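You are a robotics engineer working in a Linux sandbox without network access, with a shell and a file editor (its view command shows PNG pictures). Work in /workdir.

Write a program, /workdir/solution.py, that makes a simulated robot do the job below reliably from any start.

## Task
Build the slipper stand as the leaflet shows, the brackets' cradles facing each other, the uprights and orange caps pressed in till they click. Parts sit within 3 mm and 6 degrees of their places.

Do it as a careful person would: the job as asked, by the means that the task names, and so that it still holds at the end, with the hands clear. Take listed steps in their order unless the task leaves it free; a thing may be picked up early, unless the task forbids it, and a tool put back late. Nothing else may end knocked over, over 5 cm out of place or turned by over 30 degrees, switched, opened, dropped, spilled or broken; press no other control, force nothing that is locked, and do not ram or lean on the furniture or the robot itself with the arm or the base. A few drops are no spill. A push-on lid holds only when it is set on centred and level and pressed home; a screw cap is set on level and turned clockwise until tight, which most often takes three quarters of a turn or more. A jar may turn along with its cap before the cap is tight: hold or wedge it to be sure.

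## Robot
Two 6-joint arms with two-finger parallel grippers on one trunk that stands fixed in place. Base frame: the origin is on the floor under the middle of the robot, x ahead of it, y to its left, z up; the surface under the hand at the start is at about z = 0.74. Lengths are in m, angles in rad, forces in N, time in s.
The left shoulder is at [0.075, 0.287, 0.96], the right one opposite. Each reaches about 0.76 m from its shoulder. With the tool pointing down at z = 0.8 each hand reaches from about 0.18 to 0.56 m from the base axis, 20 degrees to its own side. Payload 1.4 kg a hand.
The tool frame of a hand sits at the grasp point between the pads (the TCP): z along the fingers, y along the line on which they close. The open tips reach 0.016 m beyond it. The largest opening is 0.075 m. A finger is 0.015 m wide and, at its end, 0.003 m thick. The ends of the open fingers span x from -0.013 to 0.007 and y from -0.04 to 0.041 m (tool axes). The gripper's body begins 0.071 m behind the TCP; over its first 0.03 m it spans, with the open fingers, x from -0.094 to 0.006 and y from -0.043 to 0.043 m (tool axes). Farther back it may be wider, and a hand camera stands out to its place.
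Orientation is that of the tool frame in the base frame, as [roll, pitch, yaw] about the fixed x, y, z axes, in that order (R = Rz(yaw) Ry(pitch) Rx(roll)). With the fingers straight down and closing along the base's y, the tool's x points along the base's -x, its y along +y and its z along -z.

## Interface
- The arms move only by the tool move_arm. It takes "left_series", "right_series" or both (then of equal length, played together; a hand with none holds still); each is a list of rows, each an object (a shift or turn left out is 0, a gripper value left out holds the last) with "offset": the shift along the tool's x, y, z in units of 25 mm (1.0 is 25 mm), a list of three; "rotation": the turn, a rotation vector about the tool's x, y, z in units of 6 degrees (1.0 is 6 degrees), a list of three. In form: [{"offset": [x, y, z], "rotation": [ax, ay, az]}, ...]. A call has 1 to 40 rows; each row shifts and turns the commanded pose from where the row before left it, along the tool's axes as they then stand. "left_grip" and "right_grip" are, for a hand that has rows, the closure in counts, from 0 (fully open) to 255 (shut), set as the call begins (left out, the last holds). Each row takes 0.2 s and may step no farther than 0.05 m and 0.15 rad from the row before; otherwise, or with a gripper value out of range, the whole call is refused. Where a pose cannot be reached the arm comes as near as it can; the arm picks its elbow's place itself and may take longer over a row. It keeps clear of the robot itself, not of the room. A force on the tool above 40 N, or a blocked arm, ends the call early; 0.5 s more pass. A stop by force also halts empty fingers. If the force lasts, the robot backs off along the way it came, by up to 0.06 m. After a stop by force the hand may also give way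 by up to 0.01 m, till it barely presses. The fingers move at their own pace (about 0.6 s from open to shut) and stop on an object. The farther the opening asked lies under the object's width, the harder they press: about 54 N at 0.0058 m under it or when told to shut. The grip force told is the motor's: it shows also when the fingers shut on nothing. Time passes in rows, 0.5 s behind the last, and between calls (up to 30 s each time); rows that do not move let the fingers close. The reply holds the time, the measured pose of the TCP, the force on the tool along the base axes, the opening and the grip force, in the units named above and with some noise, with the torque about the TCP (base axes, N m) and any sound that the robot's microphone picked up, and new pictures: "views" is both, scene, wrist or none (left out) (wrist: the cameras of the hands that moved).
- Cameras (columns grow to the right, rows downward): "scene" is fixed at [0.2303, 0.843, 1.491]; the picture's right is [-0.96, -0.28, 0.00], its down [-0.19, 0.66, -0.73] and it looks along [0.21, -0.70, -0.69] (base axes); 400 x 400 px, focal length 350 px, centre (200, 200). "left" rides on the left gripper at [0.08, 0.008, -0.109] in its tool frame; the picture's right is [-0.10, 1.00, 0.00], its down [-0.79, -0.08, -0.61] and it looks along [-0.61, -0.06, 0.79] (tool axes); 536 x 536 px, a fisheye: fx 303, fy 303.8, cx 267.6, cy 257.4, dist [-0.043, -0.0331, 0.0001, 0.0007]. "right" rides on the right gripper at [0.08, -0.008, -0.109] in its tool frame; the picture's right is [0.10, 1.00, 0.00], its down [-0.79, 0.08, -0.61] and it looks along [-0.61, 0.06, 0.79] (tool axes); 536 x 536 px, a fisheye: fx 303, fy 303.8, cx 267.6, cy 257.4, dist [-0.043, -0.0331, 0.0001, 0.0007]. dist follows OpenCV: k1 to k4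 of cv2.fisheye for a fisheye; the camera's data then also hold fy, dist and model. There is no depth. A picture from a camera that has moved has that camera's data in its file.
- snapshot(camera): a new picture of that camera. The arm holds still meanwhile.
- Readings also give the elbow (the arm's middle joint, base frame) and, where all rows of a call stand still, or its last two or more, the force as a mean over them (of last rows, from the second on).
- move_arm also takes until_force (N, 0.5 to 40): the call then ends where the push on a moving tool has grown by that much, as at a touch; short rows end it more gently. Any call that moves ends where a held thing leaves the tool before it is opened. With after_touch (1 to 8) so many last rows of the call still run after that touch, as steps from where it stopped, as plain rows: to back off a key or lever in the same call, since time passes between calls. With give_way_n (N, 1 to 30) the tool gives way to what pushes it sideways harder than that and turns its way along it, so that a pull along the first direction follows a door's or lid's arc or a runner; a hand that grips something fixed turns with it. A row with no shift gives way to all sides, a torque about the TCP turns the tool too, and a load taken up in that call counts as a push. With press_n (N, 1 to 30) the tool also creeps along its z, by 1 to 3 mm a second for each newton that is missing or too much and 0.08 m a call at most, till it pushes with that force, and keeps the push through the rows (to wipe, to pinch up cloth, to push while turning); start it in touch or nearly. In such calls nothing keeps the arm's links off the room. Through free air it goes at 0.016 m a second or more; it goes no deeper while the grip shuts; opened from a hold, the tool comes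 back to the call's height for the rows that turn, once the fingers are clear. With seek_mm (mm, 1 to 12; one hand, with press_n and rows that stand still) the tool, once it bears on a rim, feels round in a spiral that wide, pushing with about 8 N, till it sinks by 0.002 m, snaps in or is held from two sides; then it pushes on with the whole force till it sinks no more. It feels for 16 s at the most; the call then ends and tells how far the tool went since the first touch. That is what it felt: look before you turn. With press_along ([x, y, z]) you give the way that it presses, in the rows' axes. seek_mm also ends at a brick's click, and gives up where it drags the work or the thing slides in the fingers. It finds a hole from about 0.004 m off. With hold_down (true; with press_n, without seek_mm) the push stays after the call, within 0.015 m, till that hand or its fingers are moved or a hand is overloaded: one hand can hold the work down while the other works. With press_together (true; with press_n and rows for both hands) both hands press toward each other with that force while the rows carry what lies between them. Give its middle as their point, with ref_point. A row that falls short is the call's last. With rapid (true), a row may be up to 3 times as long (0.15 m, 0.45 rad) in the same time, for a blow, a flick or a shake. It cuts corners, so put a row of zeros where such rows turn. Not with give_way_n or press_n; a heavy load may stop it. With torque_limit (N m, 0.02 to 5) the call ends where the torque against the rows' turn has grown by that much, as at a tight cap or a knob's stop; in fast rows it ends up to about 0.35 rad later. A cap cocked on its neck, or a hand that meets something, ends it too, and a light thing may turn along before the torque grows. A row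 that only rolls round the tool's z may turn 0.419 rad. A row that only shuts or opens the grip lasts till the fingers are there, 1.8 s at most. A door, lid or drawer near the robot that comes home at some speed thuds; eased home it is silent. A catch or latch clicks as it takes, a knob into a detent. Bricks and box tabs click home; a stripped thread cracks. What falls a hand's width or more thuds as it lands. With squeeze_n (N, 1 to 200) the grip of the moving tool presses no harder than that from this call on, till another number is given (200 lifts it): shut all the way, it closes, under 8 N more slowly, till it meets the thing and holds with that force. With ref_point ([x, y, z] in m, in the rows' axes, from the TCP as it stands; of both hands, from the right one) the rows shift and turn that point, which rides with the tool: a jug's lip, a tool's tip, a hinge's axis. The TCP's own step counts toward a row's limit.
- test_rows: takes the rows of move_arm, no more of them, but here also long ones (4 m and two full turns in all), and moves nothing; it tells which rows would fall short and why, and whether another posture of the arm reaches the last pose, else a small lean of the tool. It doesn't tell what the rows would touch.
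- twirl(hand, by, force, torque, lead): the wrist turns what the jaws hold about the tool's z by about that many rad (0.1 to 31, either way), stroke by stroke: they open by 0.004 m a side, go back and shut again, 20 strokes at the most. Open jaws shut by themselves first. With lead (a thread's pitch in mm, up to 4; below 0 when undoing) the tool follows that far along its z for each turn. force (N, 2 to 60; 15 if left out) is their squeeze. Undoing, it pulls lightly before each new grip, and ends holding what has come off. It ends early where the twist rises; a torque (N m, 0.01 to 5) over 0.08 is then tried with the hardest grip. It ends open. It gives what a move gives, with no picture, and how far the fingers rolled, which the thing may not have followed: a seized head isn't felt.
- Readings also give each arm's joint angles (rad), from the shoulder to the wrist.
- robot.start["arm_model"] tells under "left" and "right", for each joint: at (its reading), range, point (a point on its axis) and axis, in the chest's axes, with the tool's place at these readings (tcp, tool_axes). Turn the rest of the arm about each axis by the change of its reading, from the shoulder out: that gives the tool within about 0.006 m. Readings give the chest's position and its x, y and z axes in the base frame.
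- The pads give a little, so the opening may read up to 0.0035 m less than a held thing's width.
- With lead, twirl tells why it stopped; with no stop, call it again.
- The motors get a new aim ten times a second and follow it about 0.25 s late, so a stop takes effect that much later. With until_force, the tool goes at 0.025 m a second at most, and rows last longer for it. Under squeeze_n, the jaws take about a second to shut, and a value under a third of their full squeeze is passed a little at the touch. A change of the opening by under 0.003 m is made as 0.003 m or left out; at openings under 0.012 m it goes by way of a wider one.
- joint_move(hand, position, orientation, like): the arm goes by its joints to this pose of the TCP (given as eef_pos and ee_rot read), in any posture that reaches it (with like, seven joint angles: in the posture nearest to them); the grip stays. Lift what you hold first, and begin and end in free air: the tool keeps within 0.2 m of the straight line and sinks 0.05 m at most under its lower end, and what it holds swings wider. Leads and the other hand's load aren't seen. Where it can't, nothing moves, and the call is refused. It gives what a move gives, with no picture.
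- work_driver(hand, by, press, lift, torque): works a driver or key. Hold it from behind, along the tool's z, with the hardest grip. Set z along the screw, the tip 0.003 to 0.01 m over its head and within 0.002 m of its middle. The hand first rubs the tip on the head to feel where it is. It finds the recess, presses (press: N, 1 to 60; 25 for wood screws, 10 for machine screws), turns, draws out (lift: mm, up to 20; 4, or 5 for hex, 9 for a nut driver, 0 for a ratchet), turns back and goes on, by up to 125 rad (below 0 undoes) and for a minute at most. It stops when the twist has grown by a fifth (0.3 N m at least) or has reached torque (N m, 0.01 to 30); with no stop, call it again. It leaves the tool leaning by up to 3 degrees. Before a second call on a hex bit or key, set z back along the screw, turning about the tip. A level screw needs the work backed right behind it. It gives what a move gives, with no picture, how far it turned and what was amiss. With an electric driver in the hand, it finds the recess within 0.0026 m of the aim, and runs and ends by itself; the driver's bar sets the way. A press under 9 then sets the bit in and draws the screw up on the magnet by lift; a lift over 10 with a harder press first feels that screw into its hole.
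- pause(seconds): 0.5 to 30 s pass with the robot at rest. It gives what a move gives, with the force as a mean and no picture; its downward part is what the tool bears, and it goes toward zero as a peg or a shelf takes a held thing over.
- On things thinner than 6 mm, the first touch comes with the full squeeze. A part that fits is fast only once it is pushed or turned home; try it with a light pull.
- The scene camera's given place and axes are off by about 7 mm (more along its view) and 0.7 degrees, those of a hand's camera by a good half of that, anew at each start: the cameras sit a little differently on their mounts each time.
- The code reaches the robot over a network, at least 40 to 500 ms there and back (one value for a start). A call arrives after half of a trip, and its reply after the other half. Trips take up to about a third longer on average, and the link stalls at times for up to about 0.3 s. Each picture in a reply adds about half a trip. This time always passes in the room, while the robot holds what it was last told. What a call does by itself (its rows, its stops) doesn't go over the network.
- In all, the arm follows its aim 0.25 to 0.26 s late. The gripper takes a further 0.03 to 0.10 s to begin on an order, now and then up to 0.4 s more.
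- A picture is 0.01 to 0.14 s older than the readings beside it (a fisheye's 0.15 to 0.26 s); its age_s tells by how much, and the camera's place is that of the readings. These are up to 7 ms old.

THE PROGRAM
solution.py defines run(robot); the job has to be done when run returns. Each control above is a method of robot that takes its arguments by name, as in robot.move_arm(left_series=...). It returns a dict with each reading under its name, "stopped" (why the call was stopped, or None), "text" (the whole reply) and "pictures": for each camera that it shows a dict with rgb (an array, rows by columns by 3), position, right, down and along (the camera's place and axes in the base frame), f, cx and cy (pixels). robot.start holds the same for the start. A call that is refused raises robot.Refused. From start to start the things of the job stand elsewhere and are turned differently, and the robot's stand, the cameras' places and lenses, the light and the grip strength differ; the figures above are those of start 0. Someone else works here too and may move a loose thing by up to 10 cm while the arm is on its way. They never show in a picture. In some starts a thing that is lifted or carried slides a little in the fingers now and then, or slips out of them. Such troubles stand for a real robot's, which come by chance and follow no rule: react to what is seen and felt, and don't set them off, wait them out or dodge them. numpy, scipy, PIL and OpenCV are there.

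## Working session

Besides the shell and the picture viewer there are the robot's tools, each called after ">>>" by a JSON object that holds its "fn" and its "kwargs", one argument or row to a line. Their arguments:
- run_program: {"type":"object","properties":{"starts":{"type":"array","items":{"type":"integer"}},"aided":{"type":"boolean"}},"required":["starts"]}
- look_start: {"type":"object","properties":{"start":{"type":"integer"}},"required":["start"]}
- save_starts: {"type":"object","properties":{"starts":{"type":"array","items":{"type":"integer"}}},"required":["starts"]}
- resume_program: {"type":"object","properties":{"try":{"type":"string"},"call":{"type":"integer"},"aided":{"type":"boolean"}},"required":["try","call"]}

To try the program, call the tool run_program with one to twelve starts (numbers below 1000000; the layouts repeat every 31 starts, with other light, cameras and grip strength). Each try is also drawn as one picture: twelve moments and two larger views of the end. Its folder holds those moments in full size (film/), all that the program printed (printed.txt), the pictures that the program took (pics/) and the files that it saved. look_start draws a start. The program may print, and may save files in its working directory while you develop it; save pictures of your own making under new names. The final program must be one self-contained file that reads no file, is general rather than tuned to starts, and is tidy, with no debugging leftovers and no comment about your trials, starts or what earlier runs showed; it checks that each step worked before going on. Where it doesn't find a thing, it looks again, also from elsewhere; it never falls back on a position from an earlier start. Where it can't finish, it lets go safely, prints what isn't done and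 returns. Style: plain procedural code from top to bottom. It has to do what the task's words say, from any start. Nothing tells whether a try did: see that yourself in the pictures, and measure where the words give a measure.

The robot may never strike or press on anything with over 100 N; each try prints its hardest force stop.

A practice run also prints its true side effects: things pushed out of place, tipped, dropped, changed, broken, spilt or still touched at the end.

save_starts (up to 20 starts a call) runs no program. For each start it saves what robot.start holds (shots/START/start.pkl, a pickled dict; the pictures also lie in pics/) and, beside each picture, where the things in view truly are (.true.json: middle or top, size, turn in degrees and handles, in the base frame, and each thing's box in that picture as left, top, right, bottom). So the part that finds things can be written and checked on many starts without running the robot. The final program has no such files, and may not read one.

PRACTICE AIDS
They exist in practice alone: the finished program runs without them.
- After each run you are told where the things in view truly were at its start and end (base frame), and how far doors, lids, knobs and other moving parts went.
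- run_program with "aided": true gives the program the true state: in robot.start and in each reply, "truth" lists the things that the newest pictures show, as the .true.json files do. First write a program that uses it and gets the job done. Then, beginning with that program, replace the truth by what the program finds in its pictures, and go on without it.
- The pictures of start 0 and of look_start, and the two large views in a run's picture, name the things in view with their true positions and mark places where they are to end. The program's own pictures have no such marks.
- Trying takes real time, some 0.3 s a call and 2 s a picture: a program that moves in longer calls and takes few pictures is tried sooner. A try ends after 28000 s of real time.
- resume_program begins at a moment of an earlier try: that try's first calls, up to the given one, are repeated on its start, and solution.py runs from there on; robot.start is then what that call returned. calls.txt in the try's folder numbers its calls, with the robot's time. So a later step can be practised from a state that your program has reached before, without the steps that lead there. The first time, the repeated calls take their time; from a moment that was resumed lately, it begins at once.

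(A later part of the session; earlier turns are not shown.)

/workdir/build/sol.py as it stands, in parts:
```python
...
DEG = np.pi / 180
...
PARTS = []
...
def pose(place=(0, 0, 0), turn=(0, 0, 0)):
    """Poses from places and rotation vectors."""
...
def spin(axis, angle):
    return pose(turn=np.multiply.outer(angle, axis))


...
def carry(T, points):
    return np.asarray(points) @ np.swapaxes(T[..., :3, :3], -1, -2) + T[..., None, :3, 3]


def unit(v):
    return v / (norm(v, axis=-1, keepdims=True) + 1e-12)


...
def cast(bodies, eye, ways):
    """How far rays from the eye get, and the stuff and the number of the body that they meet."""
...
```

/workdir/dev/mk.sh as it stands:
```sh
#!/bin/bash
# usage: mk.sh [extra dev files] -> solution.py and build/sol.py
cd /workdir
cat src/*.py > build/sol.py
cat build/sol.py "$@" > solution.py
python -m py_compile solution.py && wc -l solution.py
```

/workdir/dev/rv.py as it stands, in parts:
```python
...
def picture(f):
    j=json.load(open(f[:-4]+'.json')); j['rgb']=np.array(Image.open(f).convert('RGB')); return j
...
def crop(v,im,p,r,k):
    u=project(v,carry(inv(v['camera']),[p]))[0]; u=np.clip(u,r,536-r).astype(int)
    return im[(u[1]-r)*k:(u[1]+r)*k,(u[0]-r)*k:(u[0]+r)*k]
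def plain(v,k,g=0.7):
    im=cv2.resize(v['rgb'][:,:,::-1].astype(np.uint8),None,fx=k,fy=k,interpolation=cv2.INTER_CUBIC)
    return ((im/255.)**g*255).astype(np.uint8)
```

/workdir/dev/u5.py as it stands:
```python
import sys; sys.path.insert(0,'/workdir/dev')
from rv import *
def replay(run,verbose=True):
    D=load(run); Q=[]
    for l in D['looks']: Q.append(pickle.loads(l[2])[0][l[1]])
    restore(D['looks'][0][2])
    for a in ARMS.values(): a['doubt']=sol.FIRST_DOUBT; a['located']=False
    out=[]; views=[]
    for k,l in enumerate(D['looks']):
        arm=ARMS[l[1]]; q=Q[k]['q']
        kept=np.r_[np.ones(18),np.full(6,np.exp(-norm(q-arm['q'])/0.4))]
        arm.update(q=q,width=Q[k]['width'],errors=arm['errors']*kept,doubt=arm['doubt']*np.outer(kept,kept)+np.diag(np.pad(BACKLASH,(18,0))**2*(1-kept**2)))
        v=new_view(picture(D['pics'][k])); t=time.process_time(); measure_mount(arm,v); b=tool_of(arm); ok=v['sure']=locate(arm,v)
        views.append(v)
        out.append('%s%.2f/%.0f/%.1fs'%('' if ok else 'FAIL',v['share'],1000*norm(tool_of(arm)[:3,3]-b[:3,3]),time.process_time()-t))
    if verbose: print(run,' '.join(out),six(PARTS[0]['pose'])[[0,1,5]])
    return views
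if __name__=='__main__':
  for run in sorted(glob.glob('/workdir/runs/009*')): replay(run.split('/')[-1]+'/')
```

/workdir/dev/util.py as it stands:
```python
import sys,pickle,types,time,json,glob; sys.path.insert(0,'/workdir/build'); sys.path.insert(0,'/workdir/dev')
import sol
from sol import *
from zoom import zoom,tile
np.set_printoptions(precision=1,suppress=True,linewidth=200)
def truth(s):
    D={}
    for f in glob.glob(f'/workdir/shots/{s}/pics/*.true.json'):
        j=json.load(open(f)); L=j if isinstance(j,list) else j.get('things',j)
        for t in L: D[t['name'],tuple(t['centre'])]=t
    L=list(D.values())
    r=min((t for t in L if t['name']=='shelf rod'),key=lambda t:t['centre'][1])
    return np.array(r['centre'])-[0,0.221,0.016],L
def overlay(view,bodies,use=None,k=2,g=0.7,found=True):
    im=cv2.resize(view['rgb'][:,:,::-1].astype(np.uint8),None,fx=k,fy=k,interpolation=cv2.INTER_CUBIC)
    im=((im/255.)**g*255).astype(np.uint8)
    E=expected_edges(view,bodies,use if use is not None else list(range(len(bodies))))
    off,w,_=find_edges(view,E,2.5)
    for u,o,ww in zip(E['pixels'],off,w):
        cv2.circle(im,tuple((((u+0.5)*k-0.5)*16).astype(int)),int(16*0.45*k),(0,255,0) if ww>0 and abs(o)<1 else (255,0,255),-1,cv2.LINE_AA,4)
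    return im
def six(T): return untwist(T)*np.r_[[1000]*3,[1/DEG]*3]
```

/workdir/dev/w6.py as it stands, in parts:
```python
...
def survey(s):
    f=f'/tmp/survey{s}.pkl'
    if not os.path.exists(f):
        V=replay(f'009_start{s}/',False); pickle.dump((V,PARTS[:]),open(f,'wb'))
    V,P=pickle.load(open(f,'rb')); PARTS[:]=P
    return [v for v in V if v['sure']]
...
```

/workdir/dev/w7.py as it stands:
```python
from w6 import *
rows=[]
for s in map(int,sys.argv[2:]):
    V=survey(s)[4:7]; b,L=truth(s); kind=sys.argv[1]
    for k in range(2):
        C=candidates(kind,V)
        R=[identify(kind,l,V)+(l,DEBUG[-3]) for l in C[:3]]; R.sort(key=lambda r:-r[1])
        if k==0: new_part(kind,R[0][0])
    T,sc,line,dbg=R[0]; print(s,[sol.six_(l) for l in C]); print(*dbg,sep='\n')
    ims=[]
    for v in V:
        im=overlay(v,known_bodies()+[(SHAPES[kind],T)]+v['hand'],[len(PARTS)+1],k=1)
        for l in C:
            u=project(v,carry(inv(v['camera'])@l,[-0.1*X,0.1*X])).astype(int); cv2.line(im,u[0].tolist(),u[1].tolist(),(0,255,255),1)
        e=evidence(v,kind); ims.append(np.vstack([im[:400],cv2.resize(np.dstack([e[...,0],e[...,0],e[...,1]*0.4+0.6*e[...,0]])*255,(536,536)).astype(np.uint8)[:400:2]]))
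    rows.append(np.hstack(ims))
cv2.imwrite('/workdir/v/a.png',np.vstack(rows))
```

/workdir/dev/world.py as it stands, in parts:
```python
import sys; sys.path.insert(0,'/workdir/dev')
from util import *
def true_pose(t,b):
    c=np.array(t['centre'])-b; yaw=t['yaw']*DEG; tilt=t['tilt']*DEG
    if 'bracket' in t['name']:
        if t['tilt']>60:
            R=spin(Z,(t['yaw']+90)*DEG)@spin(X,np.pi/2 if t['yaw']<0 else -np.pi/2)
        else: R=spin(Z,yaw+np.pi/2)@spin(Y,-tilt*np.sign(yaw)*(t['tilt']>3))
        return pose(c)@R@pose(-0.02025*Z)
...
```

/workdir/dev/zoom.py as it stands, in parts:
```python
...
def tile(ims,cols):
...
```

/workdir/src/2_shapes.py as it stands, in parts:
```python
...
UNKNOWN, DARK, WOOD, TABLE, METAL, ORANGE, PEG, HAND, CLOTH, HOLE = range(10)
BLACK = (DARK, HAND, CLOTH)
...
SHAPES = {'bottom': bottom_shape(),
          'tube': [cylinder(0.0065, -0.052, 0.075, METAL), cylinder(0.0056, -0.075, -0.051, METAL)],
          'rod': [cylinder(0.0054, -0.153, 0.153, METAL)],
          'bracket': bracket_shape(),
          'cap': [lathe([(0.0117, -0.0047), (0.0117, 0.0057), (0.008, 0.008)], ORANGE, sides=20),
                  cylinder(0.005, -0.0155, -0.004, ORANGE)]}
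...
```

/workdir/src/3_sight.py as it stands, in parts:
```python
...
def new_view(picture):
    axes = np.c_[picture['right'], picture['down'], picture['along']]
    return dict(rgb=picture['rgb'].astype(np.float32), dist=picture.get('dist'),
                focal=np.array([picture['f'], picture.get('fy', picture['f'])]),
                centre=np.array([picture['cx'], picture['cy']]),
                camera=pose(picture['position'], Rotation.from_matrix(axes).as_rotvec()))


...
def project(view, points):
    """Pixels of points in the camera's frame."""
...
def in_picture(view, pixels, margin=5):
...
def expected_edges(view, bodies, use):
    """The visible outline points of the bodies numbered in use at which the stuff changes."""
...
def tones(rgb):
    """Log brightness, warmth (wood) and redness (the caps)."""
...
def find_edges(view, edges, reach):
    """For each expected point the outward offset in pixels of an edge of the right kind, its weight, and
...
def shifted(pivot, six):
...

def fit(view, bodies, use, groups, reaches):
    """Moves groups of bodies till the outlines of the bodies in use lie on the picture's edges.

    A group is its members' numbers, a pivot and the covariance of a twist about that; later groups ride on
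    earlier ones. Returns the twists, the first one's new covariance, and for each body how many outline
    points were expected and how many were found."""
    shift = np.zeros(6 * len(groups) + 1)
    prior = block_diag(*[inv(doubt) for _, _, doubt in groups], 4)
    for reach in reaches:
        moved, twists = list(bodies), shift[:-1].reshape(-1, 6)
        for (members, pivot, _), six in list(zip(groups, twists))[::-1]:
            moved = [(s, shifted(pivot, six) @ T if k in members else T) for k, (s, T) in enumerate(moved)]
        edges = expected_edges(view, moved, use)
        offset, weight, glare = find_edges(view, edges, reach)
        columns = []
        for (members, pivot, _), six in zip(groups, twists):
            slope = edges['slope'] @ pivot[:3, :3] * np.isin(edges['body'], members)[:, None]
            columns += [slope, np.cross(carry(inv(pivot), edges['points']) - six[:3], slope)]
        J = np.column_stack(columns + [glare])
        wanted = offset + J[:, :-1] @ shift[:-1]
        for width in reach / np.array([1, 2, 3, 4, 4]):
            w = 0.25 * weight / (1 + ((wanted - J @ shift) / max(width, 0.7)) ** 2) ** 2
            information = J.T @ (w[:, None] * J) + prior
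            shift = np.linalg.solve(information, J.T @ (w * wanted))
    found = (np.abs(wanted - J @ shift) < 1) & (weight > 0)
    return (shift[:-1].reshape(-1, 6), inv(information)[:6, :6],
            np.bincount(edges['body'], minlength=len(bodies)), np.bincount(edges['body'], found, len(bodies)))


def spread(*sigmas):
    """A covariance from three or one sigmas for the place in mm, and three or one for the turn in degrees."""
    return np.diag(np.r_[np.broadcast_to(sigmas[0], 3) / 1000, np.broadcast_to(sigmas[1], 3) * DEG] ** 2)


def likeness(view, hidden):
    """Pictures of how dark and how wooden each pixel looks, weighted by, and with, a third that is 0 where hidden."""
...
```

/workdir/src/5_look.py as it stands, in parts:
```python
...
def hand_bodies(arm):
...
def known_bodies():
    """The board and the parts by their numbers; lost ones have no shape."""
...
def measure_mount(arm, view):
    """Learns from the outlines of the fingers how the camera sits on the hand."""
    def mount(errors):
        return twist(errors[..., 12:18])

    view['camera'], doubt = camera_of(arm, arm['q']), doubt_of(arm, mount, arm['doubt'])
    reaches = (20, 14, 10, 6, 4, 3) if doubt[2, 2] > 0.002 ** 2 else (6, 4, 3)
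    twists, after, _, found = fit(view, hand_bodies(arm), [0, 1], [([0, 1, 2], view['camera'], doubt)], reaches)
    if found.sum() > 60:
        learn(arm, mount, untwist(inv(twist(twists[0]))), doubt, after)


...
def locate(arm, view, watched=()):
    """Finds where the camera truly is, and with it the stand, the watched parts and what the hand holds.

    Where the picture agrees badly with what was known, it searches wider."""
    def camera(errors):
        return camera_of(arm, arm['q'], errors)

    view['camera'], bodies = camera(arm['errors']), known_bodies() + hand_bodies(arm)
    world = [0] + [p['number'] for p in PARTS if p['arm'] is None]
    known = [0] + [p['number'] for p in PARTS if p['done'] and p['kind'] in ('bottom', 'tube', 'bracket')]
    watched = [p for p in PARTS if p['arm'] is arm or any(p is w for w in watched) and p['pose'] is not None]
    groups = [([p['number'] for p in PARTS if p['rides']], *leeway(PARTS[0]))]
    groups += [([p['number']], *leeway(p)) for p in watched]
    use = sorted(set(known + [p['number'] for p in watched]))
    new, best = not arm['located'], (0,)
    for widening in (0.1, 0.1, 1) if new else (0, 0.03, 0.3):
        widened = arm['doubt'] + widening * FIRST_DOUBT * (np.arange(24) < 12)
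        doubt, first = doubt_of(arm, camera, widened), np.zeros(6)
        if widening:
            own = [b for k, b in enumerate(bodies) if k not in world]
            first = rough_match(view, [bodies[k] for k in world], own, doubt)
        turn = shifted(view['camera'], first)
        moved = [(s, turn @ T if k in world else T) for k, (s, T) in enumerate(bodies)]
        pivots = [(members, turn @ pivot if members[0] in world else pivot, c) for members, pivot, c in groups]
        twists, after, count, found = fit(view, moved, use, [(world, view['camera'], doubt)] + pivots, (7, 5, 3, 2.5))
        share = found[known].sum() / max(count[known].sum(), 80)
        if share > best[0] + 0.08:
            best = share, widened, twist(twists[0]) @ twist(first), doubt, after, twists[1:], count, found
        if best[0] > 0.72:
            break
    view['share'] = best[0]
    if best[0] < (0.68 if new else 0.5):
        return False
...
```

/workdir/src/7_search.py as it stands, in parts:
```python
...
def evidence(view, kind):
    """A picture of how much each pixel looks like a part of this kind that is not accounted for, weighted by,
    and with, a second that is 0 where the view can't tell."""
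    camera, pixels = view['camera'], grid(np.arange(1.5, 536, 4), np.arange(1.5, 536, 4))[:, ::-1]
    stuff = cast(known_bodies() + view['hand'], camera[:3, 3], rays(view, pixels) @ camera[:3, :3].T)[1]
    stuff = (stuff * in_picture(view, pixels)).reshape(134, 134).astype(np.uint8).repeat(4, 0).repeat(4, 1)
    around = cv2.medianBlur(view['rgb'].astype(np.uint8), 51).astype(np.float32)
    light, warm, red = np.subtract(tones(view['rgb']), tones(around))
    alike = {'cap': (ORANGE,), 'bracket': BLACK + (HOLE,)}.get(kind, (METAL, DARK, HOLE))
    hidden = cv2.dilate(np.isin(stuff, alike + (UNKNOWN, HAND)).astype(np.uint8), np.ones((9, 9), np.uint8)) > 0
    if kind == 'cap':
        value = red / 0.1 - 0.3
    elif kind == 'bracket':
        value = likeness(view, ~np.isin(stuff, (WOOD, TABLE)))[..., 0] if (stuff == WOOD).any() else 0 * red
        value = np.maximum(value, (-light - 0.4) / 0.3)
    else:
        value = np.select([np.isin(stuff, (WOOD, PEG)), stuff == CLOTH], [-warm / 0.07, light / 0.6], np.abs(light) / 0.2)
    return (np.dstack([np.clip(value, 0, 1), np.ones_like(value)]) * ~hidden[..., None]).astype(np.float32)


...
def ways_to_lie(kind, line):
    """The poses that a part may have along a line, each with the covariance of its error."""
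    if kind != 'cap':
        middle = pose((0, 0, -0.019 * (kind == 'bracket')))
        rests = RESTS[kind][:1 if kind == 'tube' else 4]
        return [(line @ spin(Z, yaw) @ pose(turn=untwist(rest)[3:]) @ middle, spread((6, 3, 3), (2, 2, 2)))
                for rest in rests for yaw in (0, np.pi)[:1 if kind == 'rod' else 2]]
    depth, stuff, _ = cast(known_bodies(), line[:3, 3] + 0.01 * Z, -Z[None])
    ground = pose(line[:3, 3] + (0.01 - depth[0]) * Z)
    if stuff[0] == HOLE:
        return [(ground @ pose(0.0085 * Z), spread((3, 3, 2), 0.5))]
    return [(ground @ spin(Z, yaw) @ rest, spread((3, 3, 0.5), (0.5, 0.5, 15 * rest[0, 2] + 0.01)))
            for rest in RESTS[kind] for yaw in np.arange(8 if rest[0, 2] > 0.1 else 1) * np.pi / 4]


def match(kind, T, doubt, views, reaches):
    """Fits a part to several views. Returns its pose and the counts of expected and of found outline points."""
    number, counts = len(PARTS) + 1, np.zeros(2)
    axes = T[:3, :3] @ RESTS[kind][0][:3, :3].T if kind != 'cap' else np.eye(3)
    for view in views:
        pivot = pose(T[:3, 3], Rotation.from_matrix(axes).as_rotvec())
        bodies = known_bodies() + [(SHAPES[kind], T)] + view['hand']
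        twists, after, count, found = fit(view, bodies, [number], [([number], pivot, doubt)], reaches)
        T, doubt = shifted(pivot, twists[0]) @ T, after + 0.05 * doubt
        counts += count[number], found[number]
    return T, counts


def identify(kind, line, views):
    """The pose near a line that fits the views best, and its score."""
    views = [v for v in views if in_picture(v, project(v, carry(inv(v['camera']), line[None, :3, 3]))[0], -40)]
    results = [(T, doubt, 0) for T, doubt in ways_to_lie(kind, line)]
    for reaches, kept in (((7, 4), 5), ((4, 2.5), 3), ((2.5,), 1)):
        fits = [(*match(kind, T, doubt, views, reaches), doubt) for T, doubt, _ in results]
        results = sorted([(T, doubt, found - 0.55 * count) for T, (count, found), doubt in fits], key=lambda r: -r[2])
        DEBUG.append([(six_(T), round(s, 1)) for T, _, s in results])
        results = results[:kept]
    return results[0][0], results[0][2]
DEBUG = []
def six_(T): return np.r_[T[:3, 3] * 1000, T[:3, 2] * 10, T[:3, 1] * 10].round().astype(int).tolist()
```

View /workdir/v/a.png

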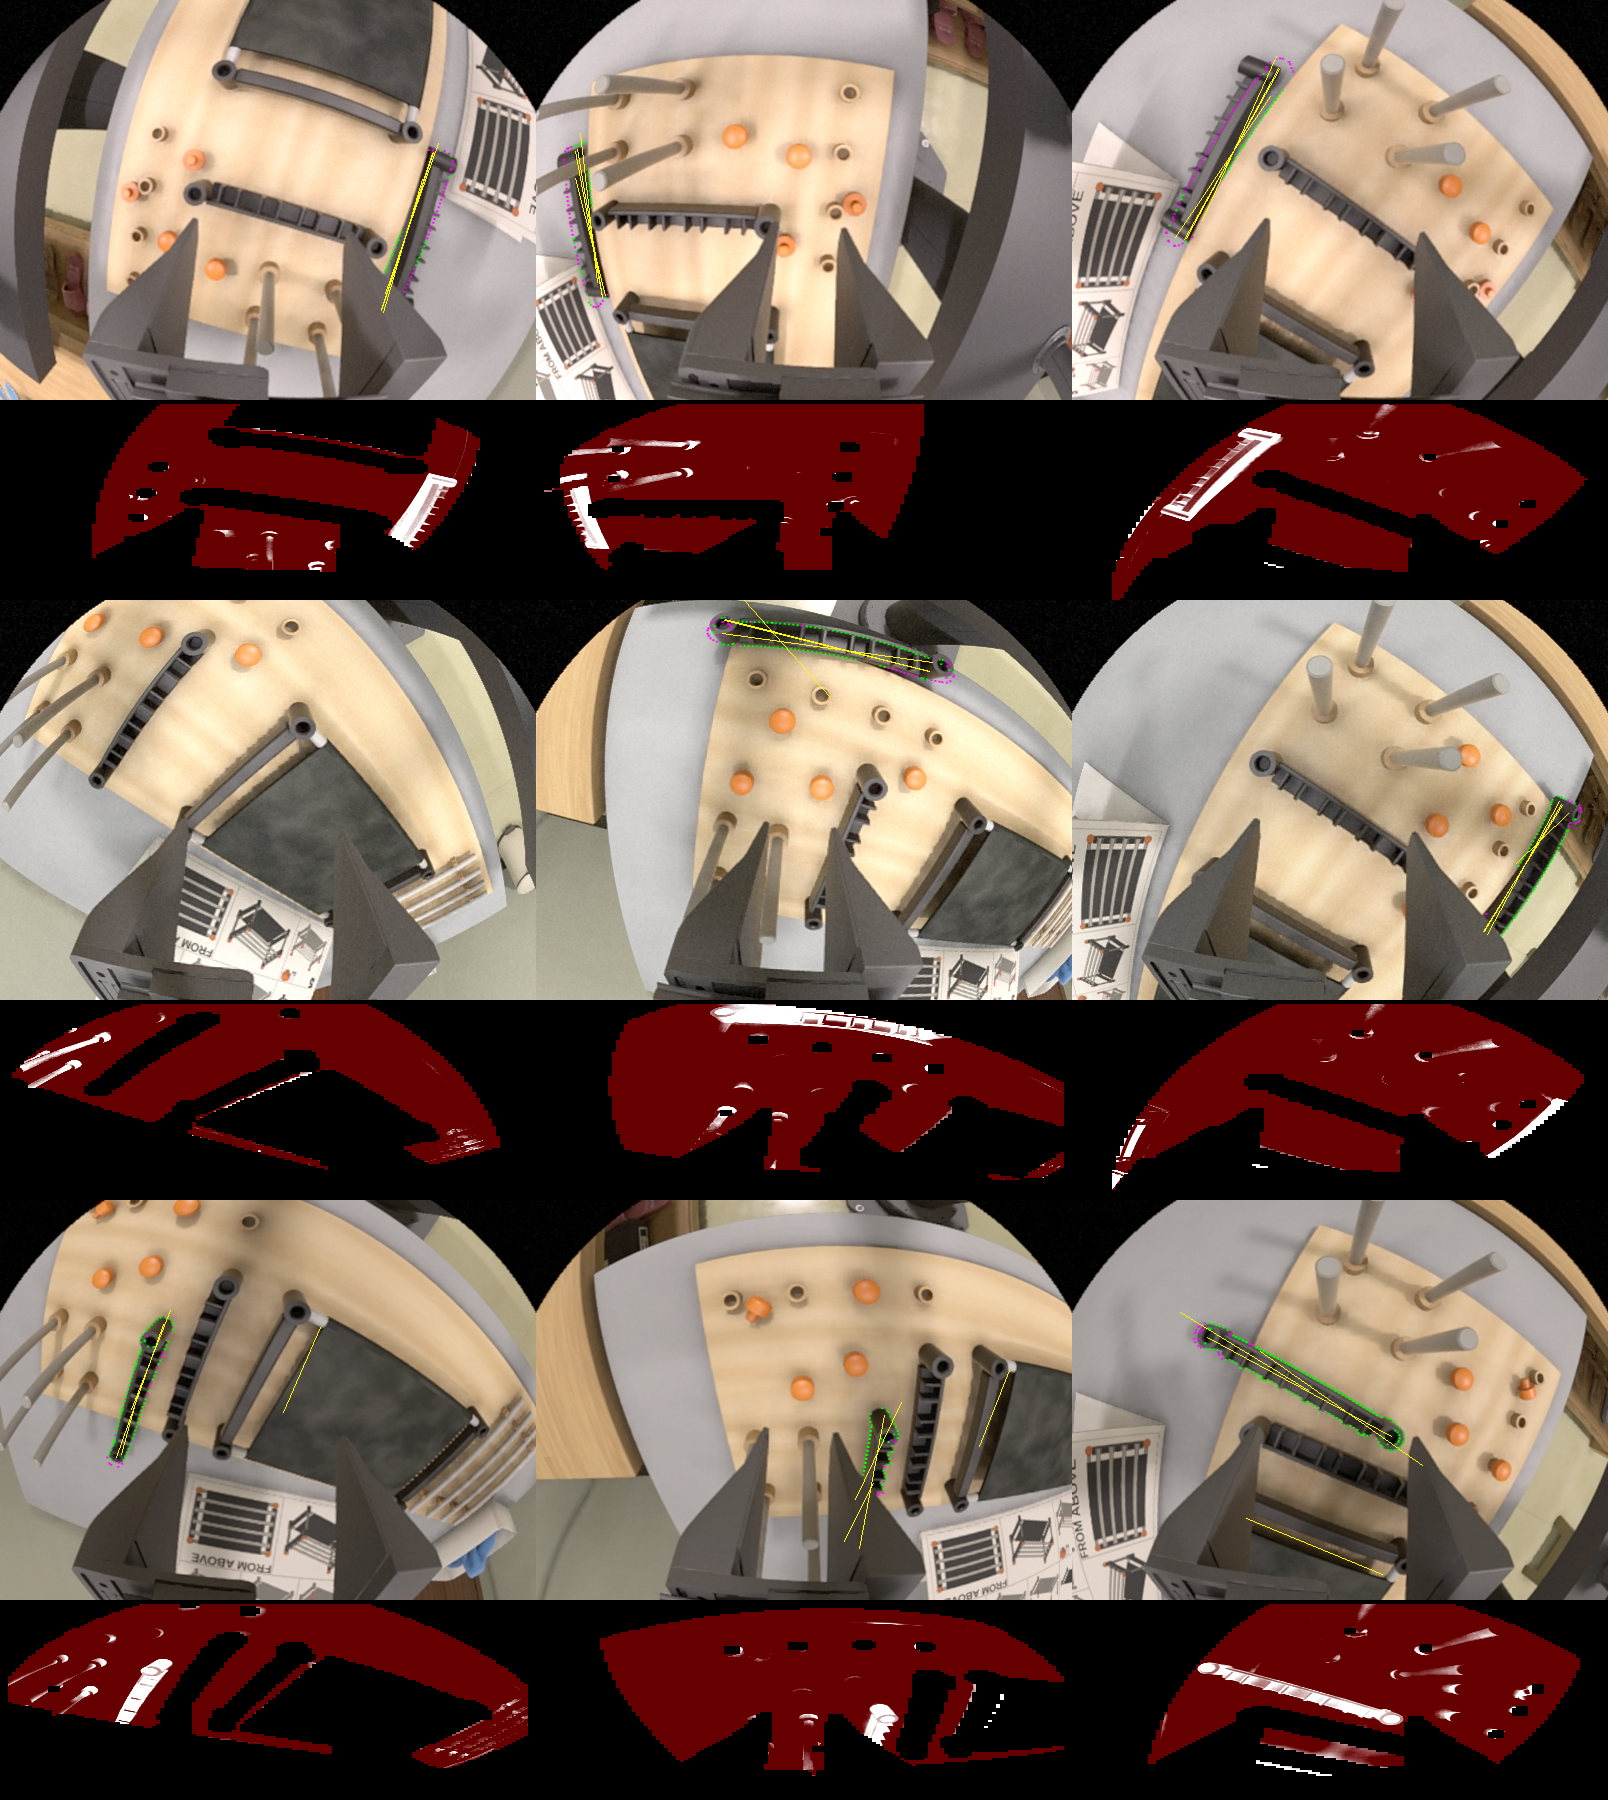

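```bash
cd /workdir && python - <<'EOF'
s=open('src/3_sight.py').read()
a=s.index('def fit('); b=s.index('def spread')
s=s[:a]+'''def fit(views, bodies, use, groups, reaches):
    """Moves groups of bodies till the outlines of the bodies in use lie on the pictures' edges.

    A group is its members' numbers, a pivot and the covariance of a twist about that; later groups ride on
    earlier ones. Returns the twists, the first one's new covariance, and for each body how many outline
    points were expected and how many were found."""
    shift = np.zeros(6 * len(groups) + 1)
    prior = block_diag(*[inv(doubt) for _, _, doubt in groups], 4)
    for reach in reaches:
        moved, twists, rows = list(bodies), shift[:-1].reshape(-1, 6), []
        for (members, pivot, _), six in list(zip(groups, twists))[::-1]:
            moved = [(s, shifted(pivot, six) @ T if k in members else T) for k, (s, T) in enumerate(moved)]
        for view in views:
            edges = expected_edges(view, moved + view['hand'], use)
            rows.append((edges['points'], edges['slope'], edges['body'], *find_edges(view, edges, reach)))
        points, slopes, body, offset, weight, glare = (np.concatenate(column) for column in zip(*rows))
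        columns = []
        for (members, pivot, _), six in zip(groups, twists):
            slope = slopes @ pivot[:3, :3] * np.isin(body, members)[:, None]
            columns += [slope, np.cross(carry(inv(pivot), points) - six[:3], slope)]
        J = np.column_stack(columns + [glare])
        wanted = offset + J[:, :-1] @ shift[:-1]
        for width in reach / np.array([1, 2, 3, 4, 4]):
            w = 0.25 * weight / (1 + ((wanted - J @ shift) / max(width, 0.7)) ** 2) ** 2
            information = J.T @ (w[:, None] * J) + prior
            shift = np.linalg.solve(information, J.T @ (w * wanted))
    found = (np.abs(wanted - J @ shift) < 1) & (weight > 0)
    return (shift[:-1].reshape(-1, 6), inv(information)[:6, :6],
            np.bincount(body, minlength=len(bodies)), np.bincount(body, found, len(bodies)))


'''+s[b:]
s=s.replace("centre=np.array([picture['cx'], picture['cy']]),","centre=np.array([picture['cx'], picture['cy']]), hand=[],")
open('src/3_sight.py','w').write(s)
s=open('src/5_look.py').read()
s=s.replace("""    twists, after, _, found = fit(view, hand_bodies(arm), [0, 1], [([0, 1, 2], view['camera'], doubt)], reaches)""","""    twists, after, _, found = fit([view], hand_bodies(arm), [0, 1], [([0, 1, 2], view['camera'], doubt)], reaches)""")
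s=s.replace("view['camera'], bodies = camera(arm['errors']), known_bodies() + hand_bodies(arm)","view['camera'], view['hand'], bodies = camera(arm['errors']), hand_bodies(arm), known_bodies()")
s=s.replace("own = [b for k, b in enumerate(bodies) if k not in world]","own = [b for k, b in enumerate(bodies) if k not in world] + view['hand']")
s=s.replace("fit(view, moved, use, [(world","fit([view], moved, use, [(world")
open('src/5_look.py','w').write(s)
s=open('src/7_search.py').read()
s=s.replace("""        value = likeness(view, ~np.isin(stuff, (WOOD, TABLE)))[..., 0] if (stuff == WOOD).any() else 0 * red
        value = np.maximum(value, (-light - 0.4) / 0.3)
""","""        closed = cv2.morphologyEx(cv2.blur(tones(view['rgb'])[0], (3, 3)), cv2.MORPH_CLOSE, np.ones((101, 101)))
        value = (closed - tones(view['rgb'])[0] - 0.3) / 0.3
""")
s=s.replace("'bracket': BLACK + (HOLE,)}","'bracket': BLACK + (HOLE, METAL)}")
a=s.index('def match('); b=s.index('DEBUG = []')
s=s[:a]+'''def identify(kind, line, views):
    """The pose near a line that fits the views best, and its score."""
    views = [v for v in views if in_picture(v, project(v, carry(inv(v['camera']), line[None, :3, 3]))[0], -40)]
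    number, results = len(PARTS) + 1, [(T, doubt, 0) for T, doubt in ways_to_lie(kind, line)]
    pivot = pose(line[:3, 3]) if kind == 'cap' else line
    for reaches, kept in (((8, 4) if kind == 'cap' else (16, 11, 7, 4), 5), ((6, 4, 2.5), 1)):
        for k, (T, doubt, _) in enumerate(results):
            twists, _, count, found = fit(views, known_bodies() + [(SHAPES[kind], T)], [number],
                                          [([number], pivot, doubt)], reaches)
            results[k] = shifted(pivot, twists[0]) @ T, doubt, found[number] - 0.55 * count[number]
        results = sorted(results, key=lambda result: -result[2])
        DEBUG.append([(six_(T), round(s, 1)) for T, _, s in results])
        results = results[:kept]
    return results[0][0], results[0][2]
'''+s[b:]
s=s.replace("spread((6, 3, 3), (2, 2, 2)))","spread((8, 5, 4), (5, 2, 2)))")
open('src/7_search.py','w').write(s)
EOF
dev/mk.sh; cd dev; sed -i 's/DEBUG\[-3\]/DEBUG[-2]/' w7.py; export OMP_NUM_THREADS=1; timeout 550 python w6.py 0 14 26 8 9 11 > /tmp/a.txt 2>&1 & timeout 550 python w6.py 2 15 30 12 22 24 > /tmp/b.txt 2>&1; wait; cat /tmp/a.txt /tmp/b.txt | sed 's/np.float64//g' | grep -v "cap.*z \[-*0.0, -*0.0, 1.0\] yaw -90 true [-0-9.]* 0 "
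```

```text
1124 solution.py
0 bracket 0 score -22 [(-40.4)] err [-3.4 -1.5 -1.7] z [1.0, 0.06, 0.0] yaw 89 true 5.0 90 0.2 0.6s
0 bracket 0 score 191 [(52.5)] err [ 0.5 -1.4  0.2] z [0.0, -0.01, 1.0] yaw 90 true 90.0 0 0.2 1.3s
0 bracket 1 score -19 [(-37.1)] err [-3.4 -1.6 -1.9] z [1.0, 0.06, 0.0] yaw 92 true 5.0 90 0.2 0.7s
0 bracket 1 score -18 [(-30.0)] err [-3.4 -1.6 -1.9] z [1.0, 0.06, -0.0] yaw 94 true 5.0 90 0.2 1.3s
0 bracket 1 score -16 [(-19.8)] err [-11.1  -2.4  -1.7] z [-1.0, -0.09, 0.02] yaw -55 true 5.0 90 0.2 1.9s
0 bracket 1 score -50 [(-55.4)] err [-9.9 76.1  3.7] z [-0.86, 0.52, 0.02] yaw 57 true 5.0 90 0.2 2.5s
0 cap 1 score 15 [(10.9)] err [-0.8 -0.2 -0.1] z [-0.0, 0.0, -1.0] yaw -90 true -152.0 180 0.2 0.3s
0 cap 3 score 9 [(8.8)] err [ 0.9  2.2 -1.6] z [0.06, -0.82, 0.57] yaw -176 true 58.0 180 0.2 0.3s
14 bracket 0 score 132 [(93.0)] err [ 0.7  1.2 -0.4] z [-0.0, 0.0, 1.0] yaw -90 true -90.0 0 0.2 0.7s
14 bracket 1 score 166 [(90.6)] err [ 1.1 -1.1 -0.3] z [0.02, -0.0, 1.0] yaw 104 true 104.0 1 0.2 0.7s
14 bracket 2 score 5 [(1.8)] err [175.4 226.9   7.7] z [0.2, 0.03, -0.98] yaw 1 true -90.0 0 0.2 1.3s
14 cap 2 score 24 [(23.5)] err [-0.1 -1.5 -0.2] z [0.32, 0.95, -0.0] yaw -19 true -11.0 93 0.2 0.3s
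14 cap 3 score 14 [(7.5)] err [0.7 2.7 0.8] z [-0.0, 0.0, 1.0] yaw -90 true -82.0 55 0.2 0.3s
26 bracket 0 score 165 [(48.9)] err [ 1.  -0.7  1.1] z [0.0, -0.01, 1.0] yaw 178 true 178.0 1 0.2 0.6s
26 bracket 1 score 143 [(78.7)] err [ 0.5  1.2 -0.7] z [-0.0, 0.0, 1.0] yaw -90 true -90.0 0 0.2 0.7s
26 cap 2 score 12 [(9.8)] err [-0.  -1.9 -0.5] z [0.02, 0.82, 0.57] yaw -2 true -164.0 55 0.2 0.3s
8 bracket 0 score 159 [(98.8)] err [ 0.4 -0.2  0.1] z [0.0, 0.0, 1.0] yaw -90 true -90.0 0 0.2 0.7s
8 bracket 1 score 168 [(43.3)] err [ 0.4 -1.2  0.4] z [0.0, -0.01, 1.0] yaw 90 true 90.0 0 0.2 0.7s
8 cap 3 score 21 [(20.6)] err [-0.5 -1.3 -0.1] z [0.33, 0.94, -0.0] yaw -19 true -15.0 93 0.2 0.3s
9 bracket 0 score 132 [(99.3)] err [ 0.8  0.5 -0.4] z [0.02, 0.01, 1.0] yaw -90 true -90.0 0 0.2 0.7s
9 bracket 1 score 196 [(55.9)] err [ 0.7 -1.7 -0.4] z [0.01, 0.0, 1.0] yaw 90 true 90.0 0 0.2 0.7s
9 cap 3 score 20 [(20.2)] err [ 0.2 -1.  -0.2] z [-0.36, 0.93, -0.0] yaw 21 true 21.0 93 0.2 0.3s
11 bracket 0 score 153 [(89.4)] err [ 0.5 -0.3  0.5] z [-0.0, -0.01, 1.0] yaw -90 true -90.0 0 0.2 0.7s
11 bracket 1 score 162 [(101.1)] err [ 0.5 -1.5  1.2] z [0.0, 0.0, 1.0] yaw 90 true 90.0 0 0.2 0.8s
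2 bracket 0 score 119 [(42.4)] err [ 0.7 -1.2 -0.4] z [-0.0, -0.0, 1.0] yaw 90 true 90.0 0 0.2 0.6s
2 bracket 1 score 44 [(25.5)] err [2.  1.3 3.5] z [-0.06, 0.06, 1.0] yaw 7 true 8.0 14 0.2 0.5s
2 bracket 2 score 6 [(3.0)] err [  7.9 177.7 -16.9] z [-0.07, 1.0, 0.01] yaw 1 true 90.0 0 0.3 1.3s
15 bracket 0 score 42 [(18.5)] err [-4.5 -2.5 -2.1] z [0.09, -1.0, 0.01] yaw -1 true -87.0 90 0.2 0.6s
15 bracket 1 score 159 [(33.2)] err [ 0.4 -1.3 -0.8] z [0.01, -0.02, 1.0] yaw 90 true 90.0 0 0.2 0.7s
15 bracket 2 score 9 [(6.8)] err [-109.3  266.   -20.5] z [-1.0, -0.01, -0.0] yaw 90 true 90.0 0 0.2 0.6s
30 bracket 0 score 140 [(95.8)] err [ 0.5 -0.2  0.2] z [0.0, 0.0, 1.0] yaw -90 true -90.0 0 0.2 0.6s
30 bracket 1 score 143 [(49.3)] err [-0.1 -1.2  1.6] z [0.01, -0.02, 1.0] yaw 84 true 85.0 1 0.2 0.7s
30 cap 3 score 14 [(-0.5)] err [ 0.2 -1.5 -0.2] z [-0.77, 0.64, -0.0] yaw 50 true 47.0 93 0.2 0.3s
12 bracket 0 score 162 [(50.8)] err [-0.8 -0.7  1.2] z [0.0, -0.02, 1.0] yaw -7 true -7.0 1 0.2 0.6s
12 bracket 1 score 72 [(38.1)] err [-0.3  0.1  1. ] z [-0.18, 0.0, 0.98] yaw -13 true -13.0 10 0.2 0.6s
22 bracket 0 score 156 [(95.9)] err [ 0.1  1.4 -0.3] z [-0.01, -0.0, 1.0] yaw -90 true -90.0 0 0.2 0.7s
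22 bracket 1 score 171 [(126.6)] err [ 0.2 -1.  -0.2] z [-0.01, 0.0, 1.0] yaw 90 true 90.0 0 0.2 0.7s
22 bracket 2 score 7 [(-3.1)] err [188.8  41.    3.9] z [0.22, -0.18, -0.96] yaw -10 true -90.0 0 0.2 2.0s
22 cap 2 score 14 [(13.4)] err [-0.6 -1.5 -0.2] z [-0.0, -0.0, -1.0] yaw -90 true -124.0 180 0.2 0.3s
24 bracket 0 score 155 [(116.4)] err [0.3 0.9 0.4] z [0.0, -0.0, 1.0] yaw -90 true -90.0 0 0.2 0.7s
24 bracket 1 score 190 [(93.2)] err [ 0.4 -1.3  0.6] z [0.0, -0.0, 1.0] yaw 90 true 90.0 0 0.2 0.7s
```

```bash
cd /workdir/dev; cat > w8.py <<'EOF'
from w6 import *
ims=[]
for s,k in ((0,6),(15,6),(0,8),(15,5)):
    V=survey(s); b,L=truth(s); t=[t for t in L if 'bracket' in t['name'] and t['tilt']>60][0]; c=np.array(t['centre'])-b
    R=spin(Z,(t['yaw']+90)*DEG)@spin(X,np.pi/2) if s==15 else spin(Z,(t['yaw']+90)*DEG)@spin(X,np.pi/2)
    line=pose(c)@spin(Z,(t['yaw']+90)*DEG)
    T,sc=identify('bracket',line,V[4:]); print(s,*DEBUG[-2],sep='\n'); print(DEBUG[-1])
    v=V[k]; im=overlay(v,known_bodies()+[(SHAPES['bracket'],T)]+v['hand'],[len(PARTS)+1],k=4,g=0.55)
    ims.append(crop(v,im,c,105,4))
cv2.imwrite('/workdir/v/a.png',tile(ims,2))
EOF
python w8.py | sed 's/np.float64//g'
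```

```text
0
([196, -249, -19, 1, 0, 10, -10, -1, 1], (40.5))
([199, -249, 2, -1, 0, -10, 10, 1, -1], (5.2))
([175, -252, -3, 10, 1, 0, 0, 0, 10], (-36.1))
([175, -250, 1, 10, 0, -1, -1, 0, -10], (-46.8))
([193, -250, 9, 0, 0, -10, -10, -1, 0], (-65.0))
([197, -248, -33, 1, 0, 10, 10, 1, -1], (-67.0))
([207, -250, -3, -10, 0, 0, 0, 0, -10], (-72.7))
([207, -248, -7, -10, -1, 0, 0, 0, 10], (-74.6))
[([196, -249, -19, 1, 0, 10, -10, -1, 1], (42.8)), ([201, -249, 1, -1, 0, -10, 10, 1, -1], (17.3)), ([195, -250, 3, -1, 0, -10, -10, -1, 1], (-5.1)), ([175, -252, -3, 10, 1, 0, 0, 0, 10], (-34.1)), ([175, -250, 1, 10, 0, -1, -1, 0, -10], (-50.4))]
15
([105, -457, 1, 0, -10, 0, 0, 0, 10], (74.4))
([106, -491, -2, -1, 10, 0, 0, 0, -10], (29.7))
([102, -457, -1, 1, -10, 0, 0, 0, -10], (16.8))
([106, -474, 17, 0, 1, -10, -1, 10, 1], (14.7))
([104, -478, -21, 0, 0, 10, 0, -10, 0], (3.7))
([109, -478, 15, 0, 1, -10, 1, -10, -1], (1.1))
([103, -491, 1, -1, 10, 0, 0, 0, 10], (0.9))
([108, -480, -16, 0, 0, 10, -1, 10, 0], (-55.6))
[([105, -457, 1, 0, -10, 0, 0, 0, 10], (75.4)), ([109, -492, -4, -1, 10, 0, 0, 0, -10], (33.3)), ([106, -475, 16, 0, 1, -10, -1, 10, 1], (19.4)), ([102, -456, -2, 1, -10, 0, 0, 0, -10], (9.3)), ([105, -478, -23, 0, 0, 10, 0, -10, 0], (6.4))]
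0
([196, -249, -19, 1, 0, 10, -10, -1, 1], (40.5))
([199, -249, 2, -1, 0, -10, 10, 1, -1], (5.2))
([175, -252, -3, 10, 1, 0, 0, 0, 10], (-36.1))
([175, -250, 1, 10, 0, -1, -1, 0, -10], (-46.8))
([193, -250, 9, 0, 0, -10, -10, -1, 0], (-65.0))
([197, -248, -33, 1, 0, 10, 10, 1, -1], (-67.0))
([207, -250, -3, -10, 0, 0, 0, 0, -10], (-72.7))
([207, -248, -7, -10, -1, 0, 0, 0, 10], (-74.6))
[([196, -249, -19, 1, 0, 10, -10, -1, 1], (42.8)), ([201, -249, 1, -1, 0, -10, 10, 1, -1], (17.3)), ([195, -250, 3, -1, 0, -10, -10, -1, 1], (-5.1)), ([175, -252, -3, 10, 1, 0, 0, 0, 10], (-34.1)), ([175, -250, 1, 10, 0, -1, -1, 0, -10], (-50.4))]
15
([105, -457, 1, 0, -10, 0, 0, 0, 10], (74.4))
([106, -491, -2, -1, 10, 0, 0, 0, -10], (29.7))
([102, -457, -1, 1, -10, 0, 0, 0, -10], (16.8))
([106, -474, 17, 0, 1, -10, -1, 10, 1], (14.7))
([104, -478, -21, 0, 0, 10, 0, -10, 0], (3.7))
([109, -478, 15, 0, 1, -10, 1, -10, -1], (1.1))
([103, -491, 1, -1, 10, 0, 0, 0, 10], (0.9))
([108, -480, -16, 0, 0, 10, -1, 10, 0], (-55.6))
[([105, -457, 1, 0, -10, 0, 0, 0, 10], (75.4)), ([109, -492, -4, -1, 10, 0, 0, 0, -10], (33.3)), ([106, -475, 16, 0, 1, -10, -1, 10, 1], (19.4)), ([102, -456, -2, 1, -10, 0, 0, 0, -10], (9.3)), ([105, -478, -23, 0, 0, 10, 0, -10, 0], (6.4))]
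```

View /workdir/v/a.png

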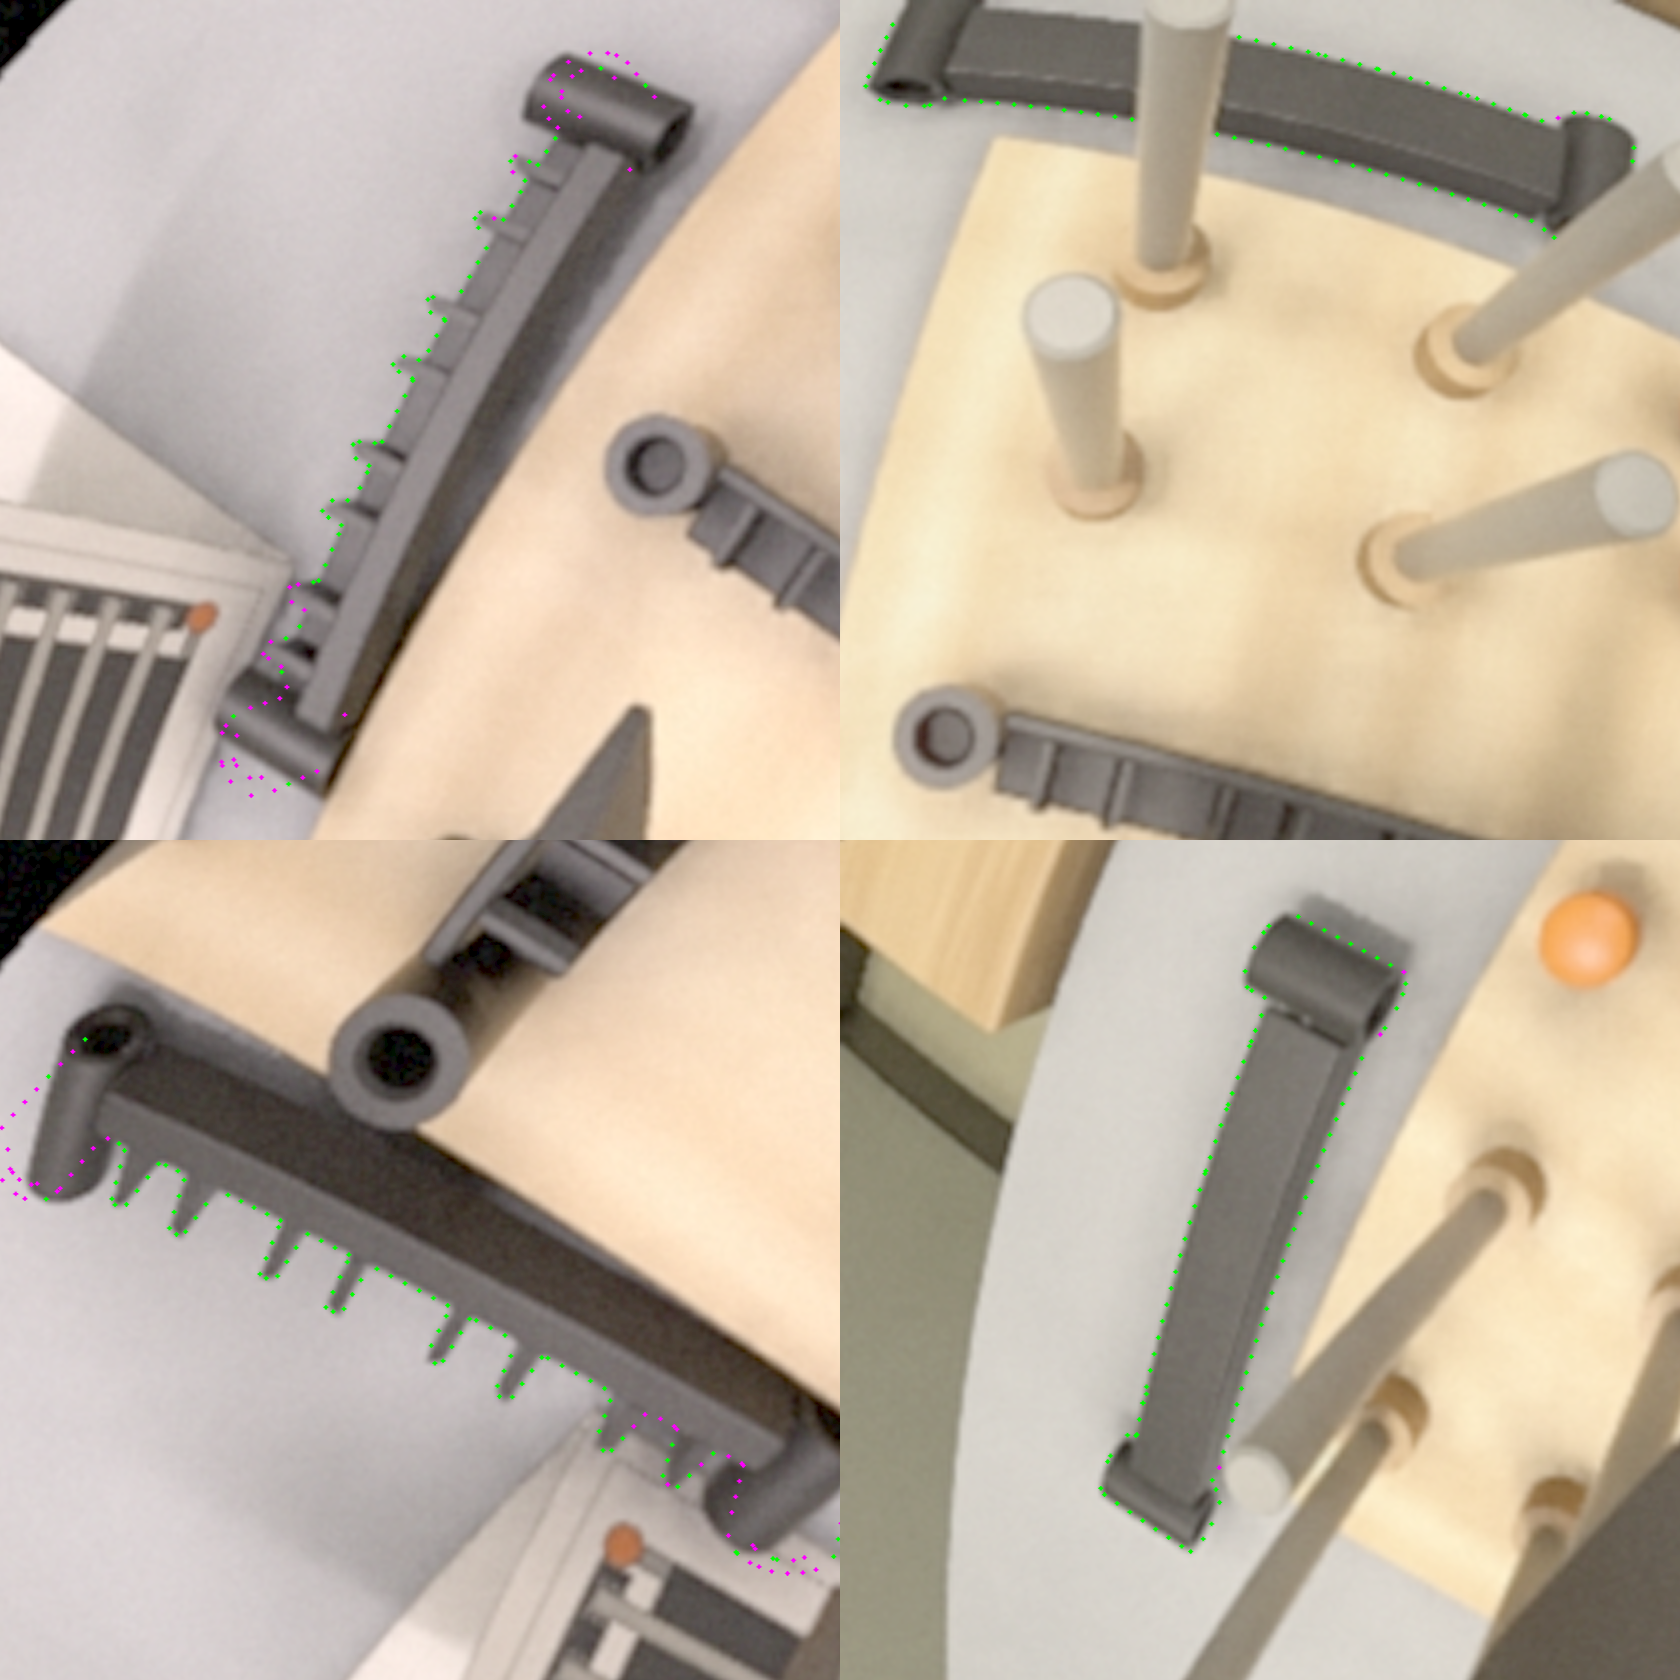

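```bash
cd /workdir/dev; cat >> rv.py <<'EOF'
def wire(v,im,shape,T,k,col=(0,255,0)):
    eye=carry(inv(T),[v['camera'][:3,3]])[0]
    for s in shape:
        front=s['planes'][:,:3]@eye+s['planes'][:,3]>0
        for a,b,f,g in s['edges']:
            if (front[f] or front[g]) and (front[f]!=front[g] or s['planes'][f,:3]@s['planes'][g,:3]<0.5):
                P=carry(T,np.linspace(s['corners'][a],s['corners'][b],max(2,int(norm(s['corners'][a]-s['corners'][b])/0.0015))))
                way=unit(P-v['camera'][:3,3]); d=cast([(shape,T)],v['camera'][:3,3],way)[0]
                P=P[d>norm(P-v['camera'][:3,3],axis=1)-0.0005]
                for u in project(v,carry(inv(v['camera']),P)): cv2.circle(im,tuple((((u+0.5)*k-0.5)*16).astype(int)),14,col,-1,cv2.LINE_AA,4)
    return im
EOF
cat > w8.py <<'EOF'
from w6 import *
ims=[]
V=survey(0); b,L=truth(0); t=[t for t in L if 'bracket' in t['name'] and t['tilt']>60][0]; c=np.array(t['centre'])-b
T=pose(c)@spin(Z,95*DEG)@spin(X,-np.pi/2)@spin(Y,np.pi)@pose(-0.02025*Z); print(T.round(2))
sl=SHAPES['bracket'][-4::2]
tw,_,cn,fd=fit(V[4:],known_bodies()+[(sl,T)],[len(PARTS)+1],[([len(PARTS)+1],pose(c),spread(2,1))],(4,3,2.5)); print(tw*1000,cn[-1],fd[-1])
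T=shifted(pose(c),tw[0])@T
for k in (6,8):
    v=V[k]; im=wire(v,plain(v,8,0.5),SHAPES['bracket'],T,8)
    for e in (-0.07,0.07):
        ims.append(crop(v,im,carry(T,[(e,0,0.02)])[0],50,8))
cv2.imwrite('/workdir/v/a.png',tile(ims,2))
EOF
python w8.py
```

```text
[[ 0.1 -0.   1.   0.2]
 [-1.  -0.   0.1 -0.2]
 [-0.  -1.  -0.   0. ]
 [ 0.   0.   0.   1. ]]
[[ 1.1 -0.1 -0.7  2.8  0.7 -5.5]] 157 133.0
```

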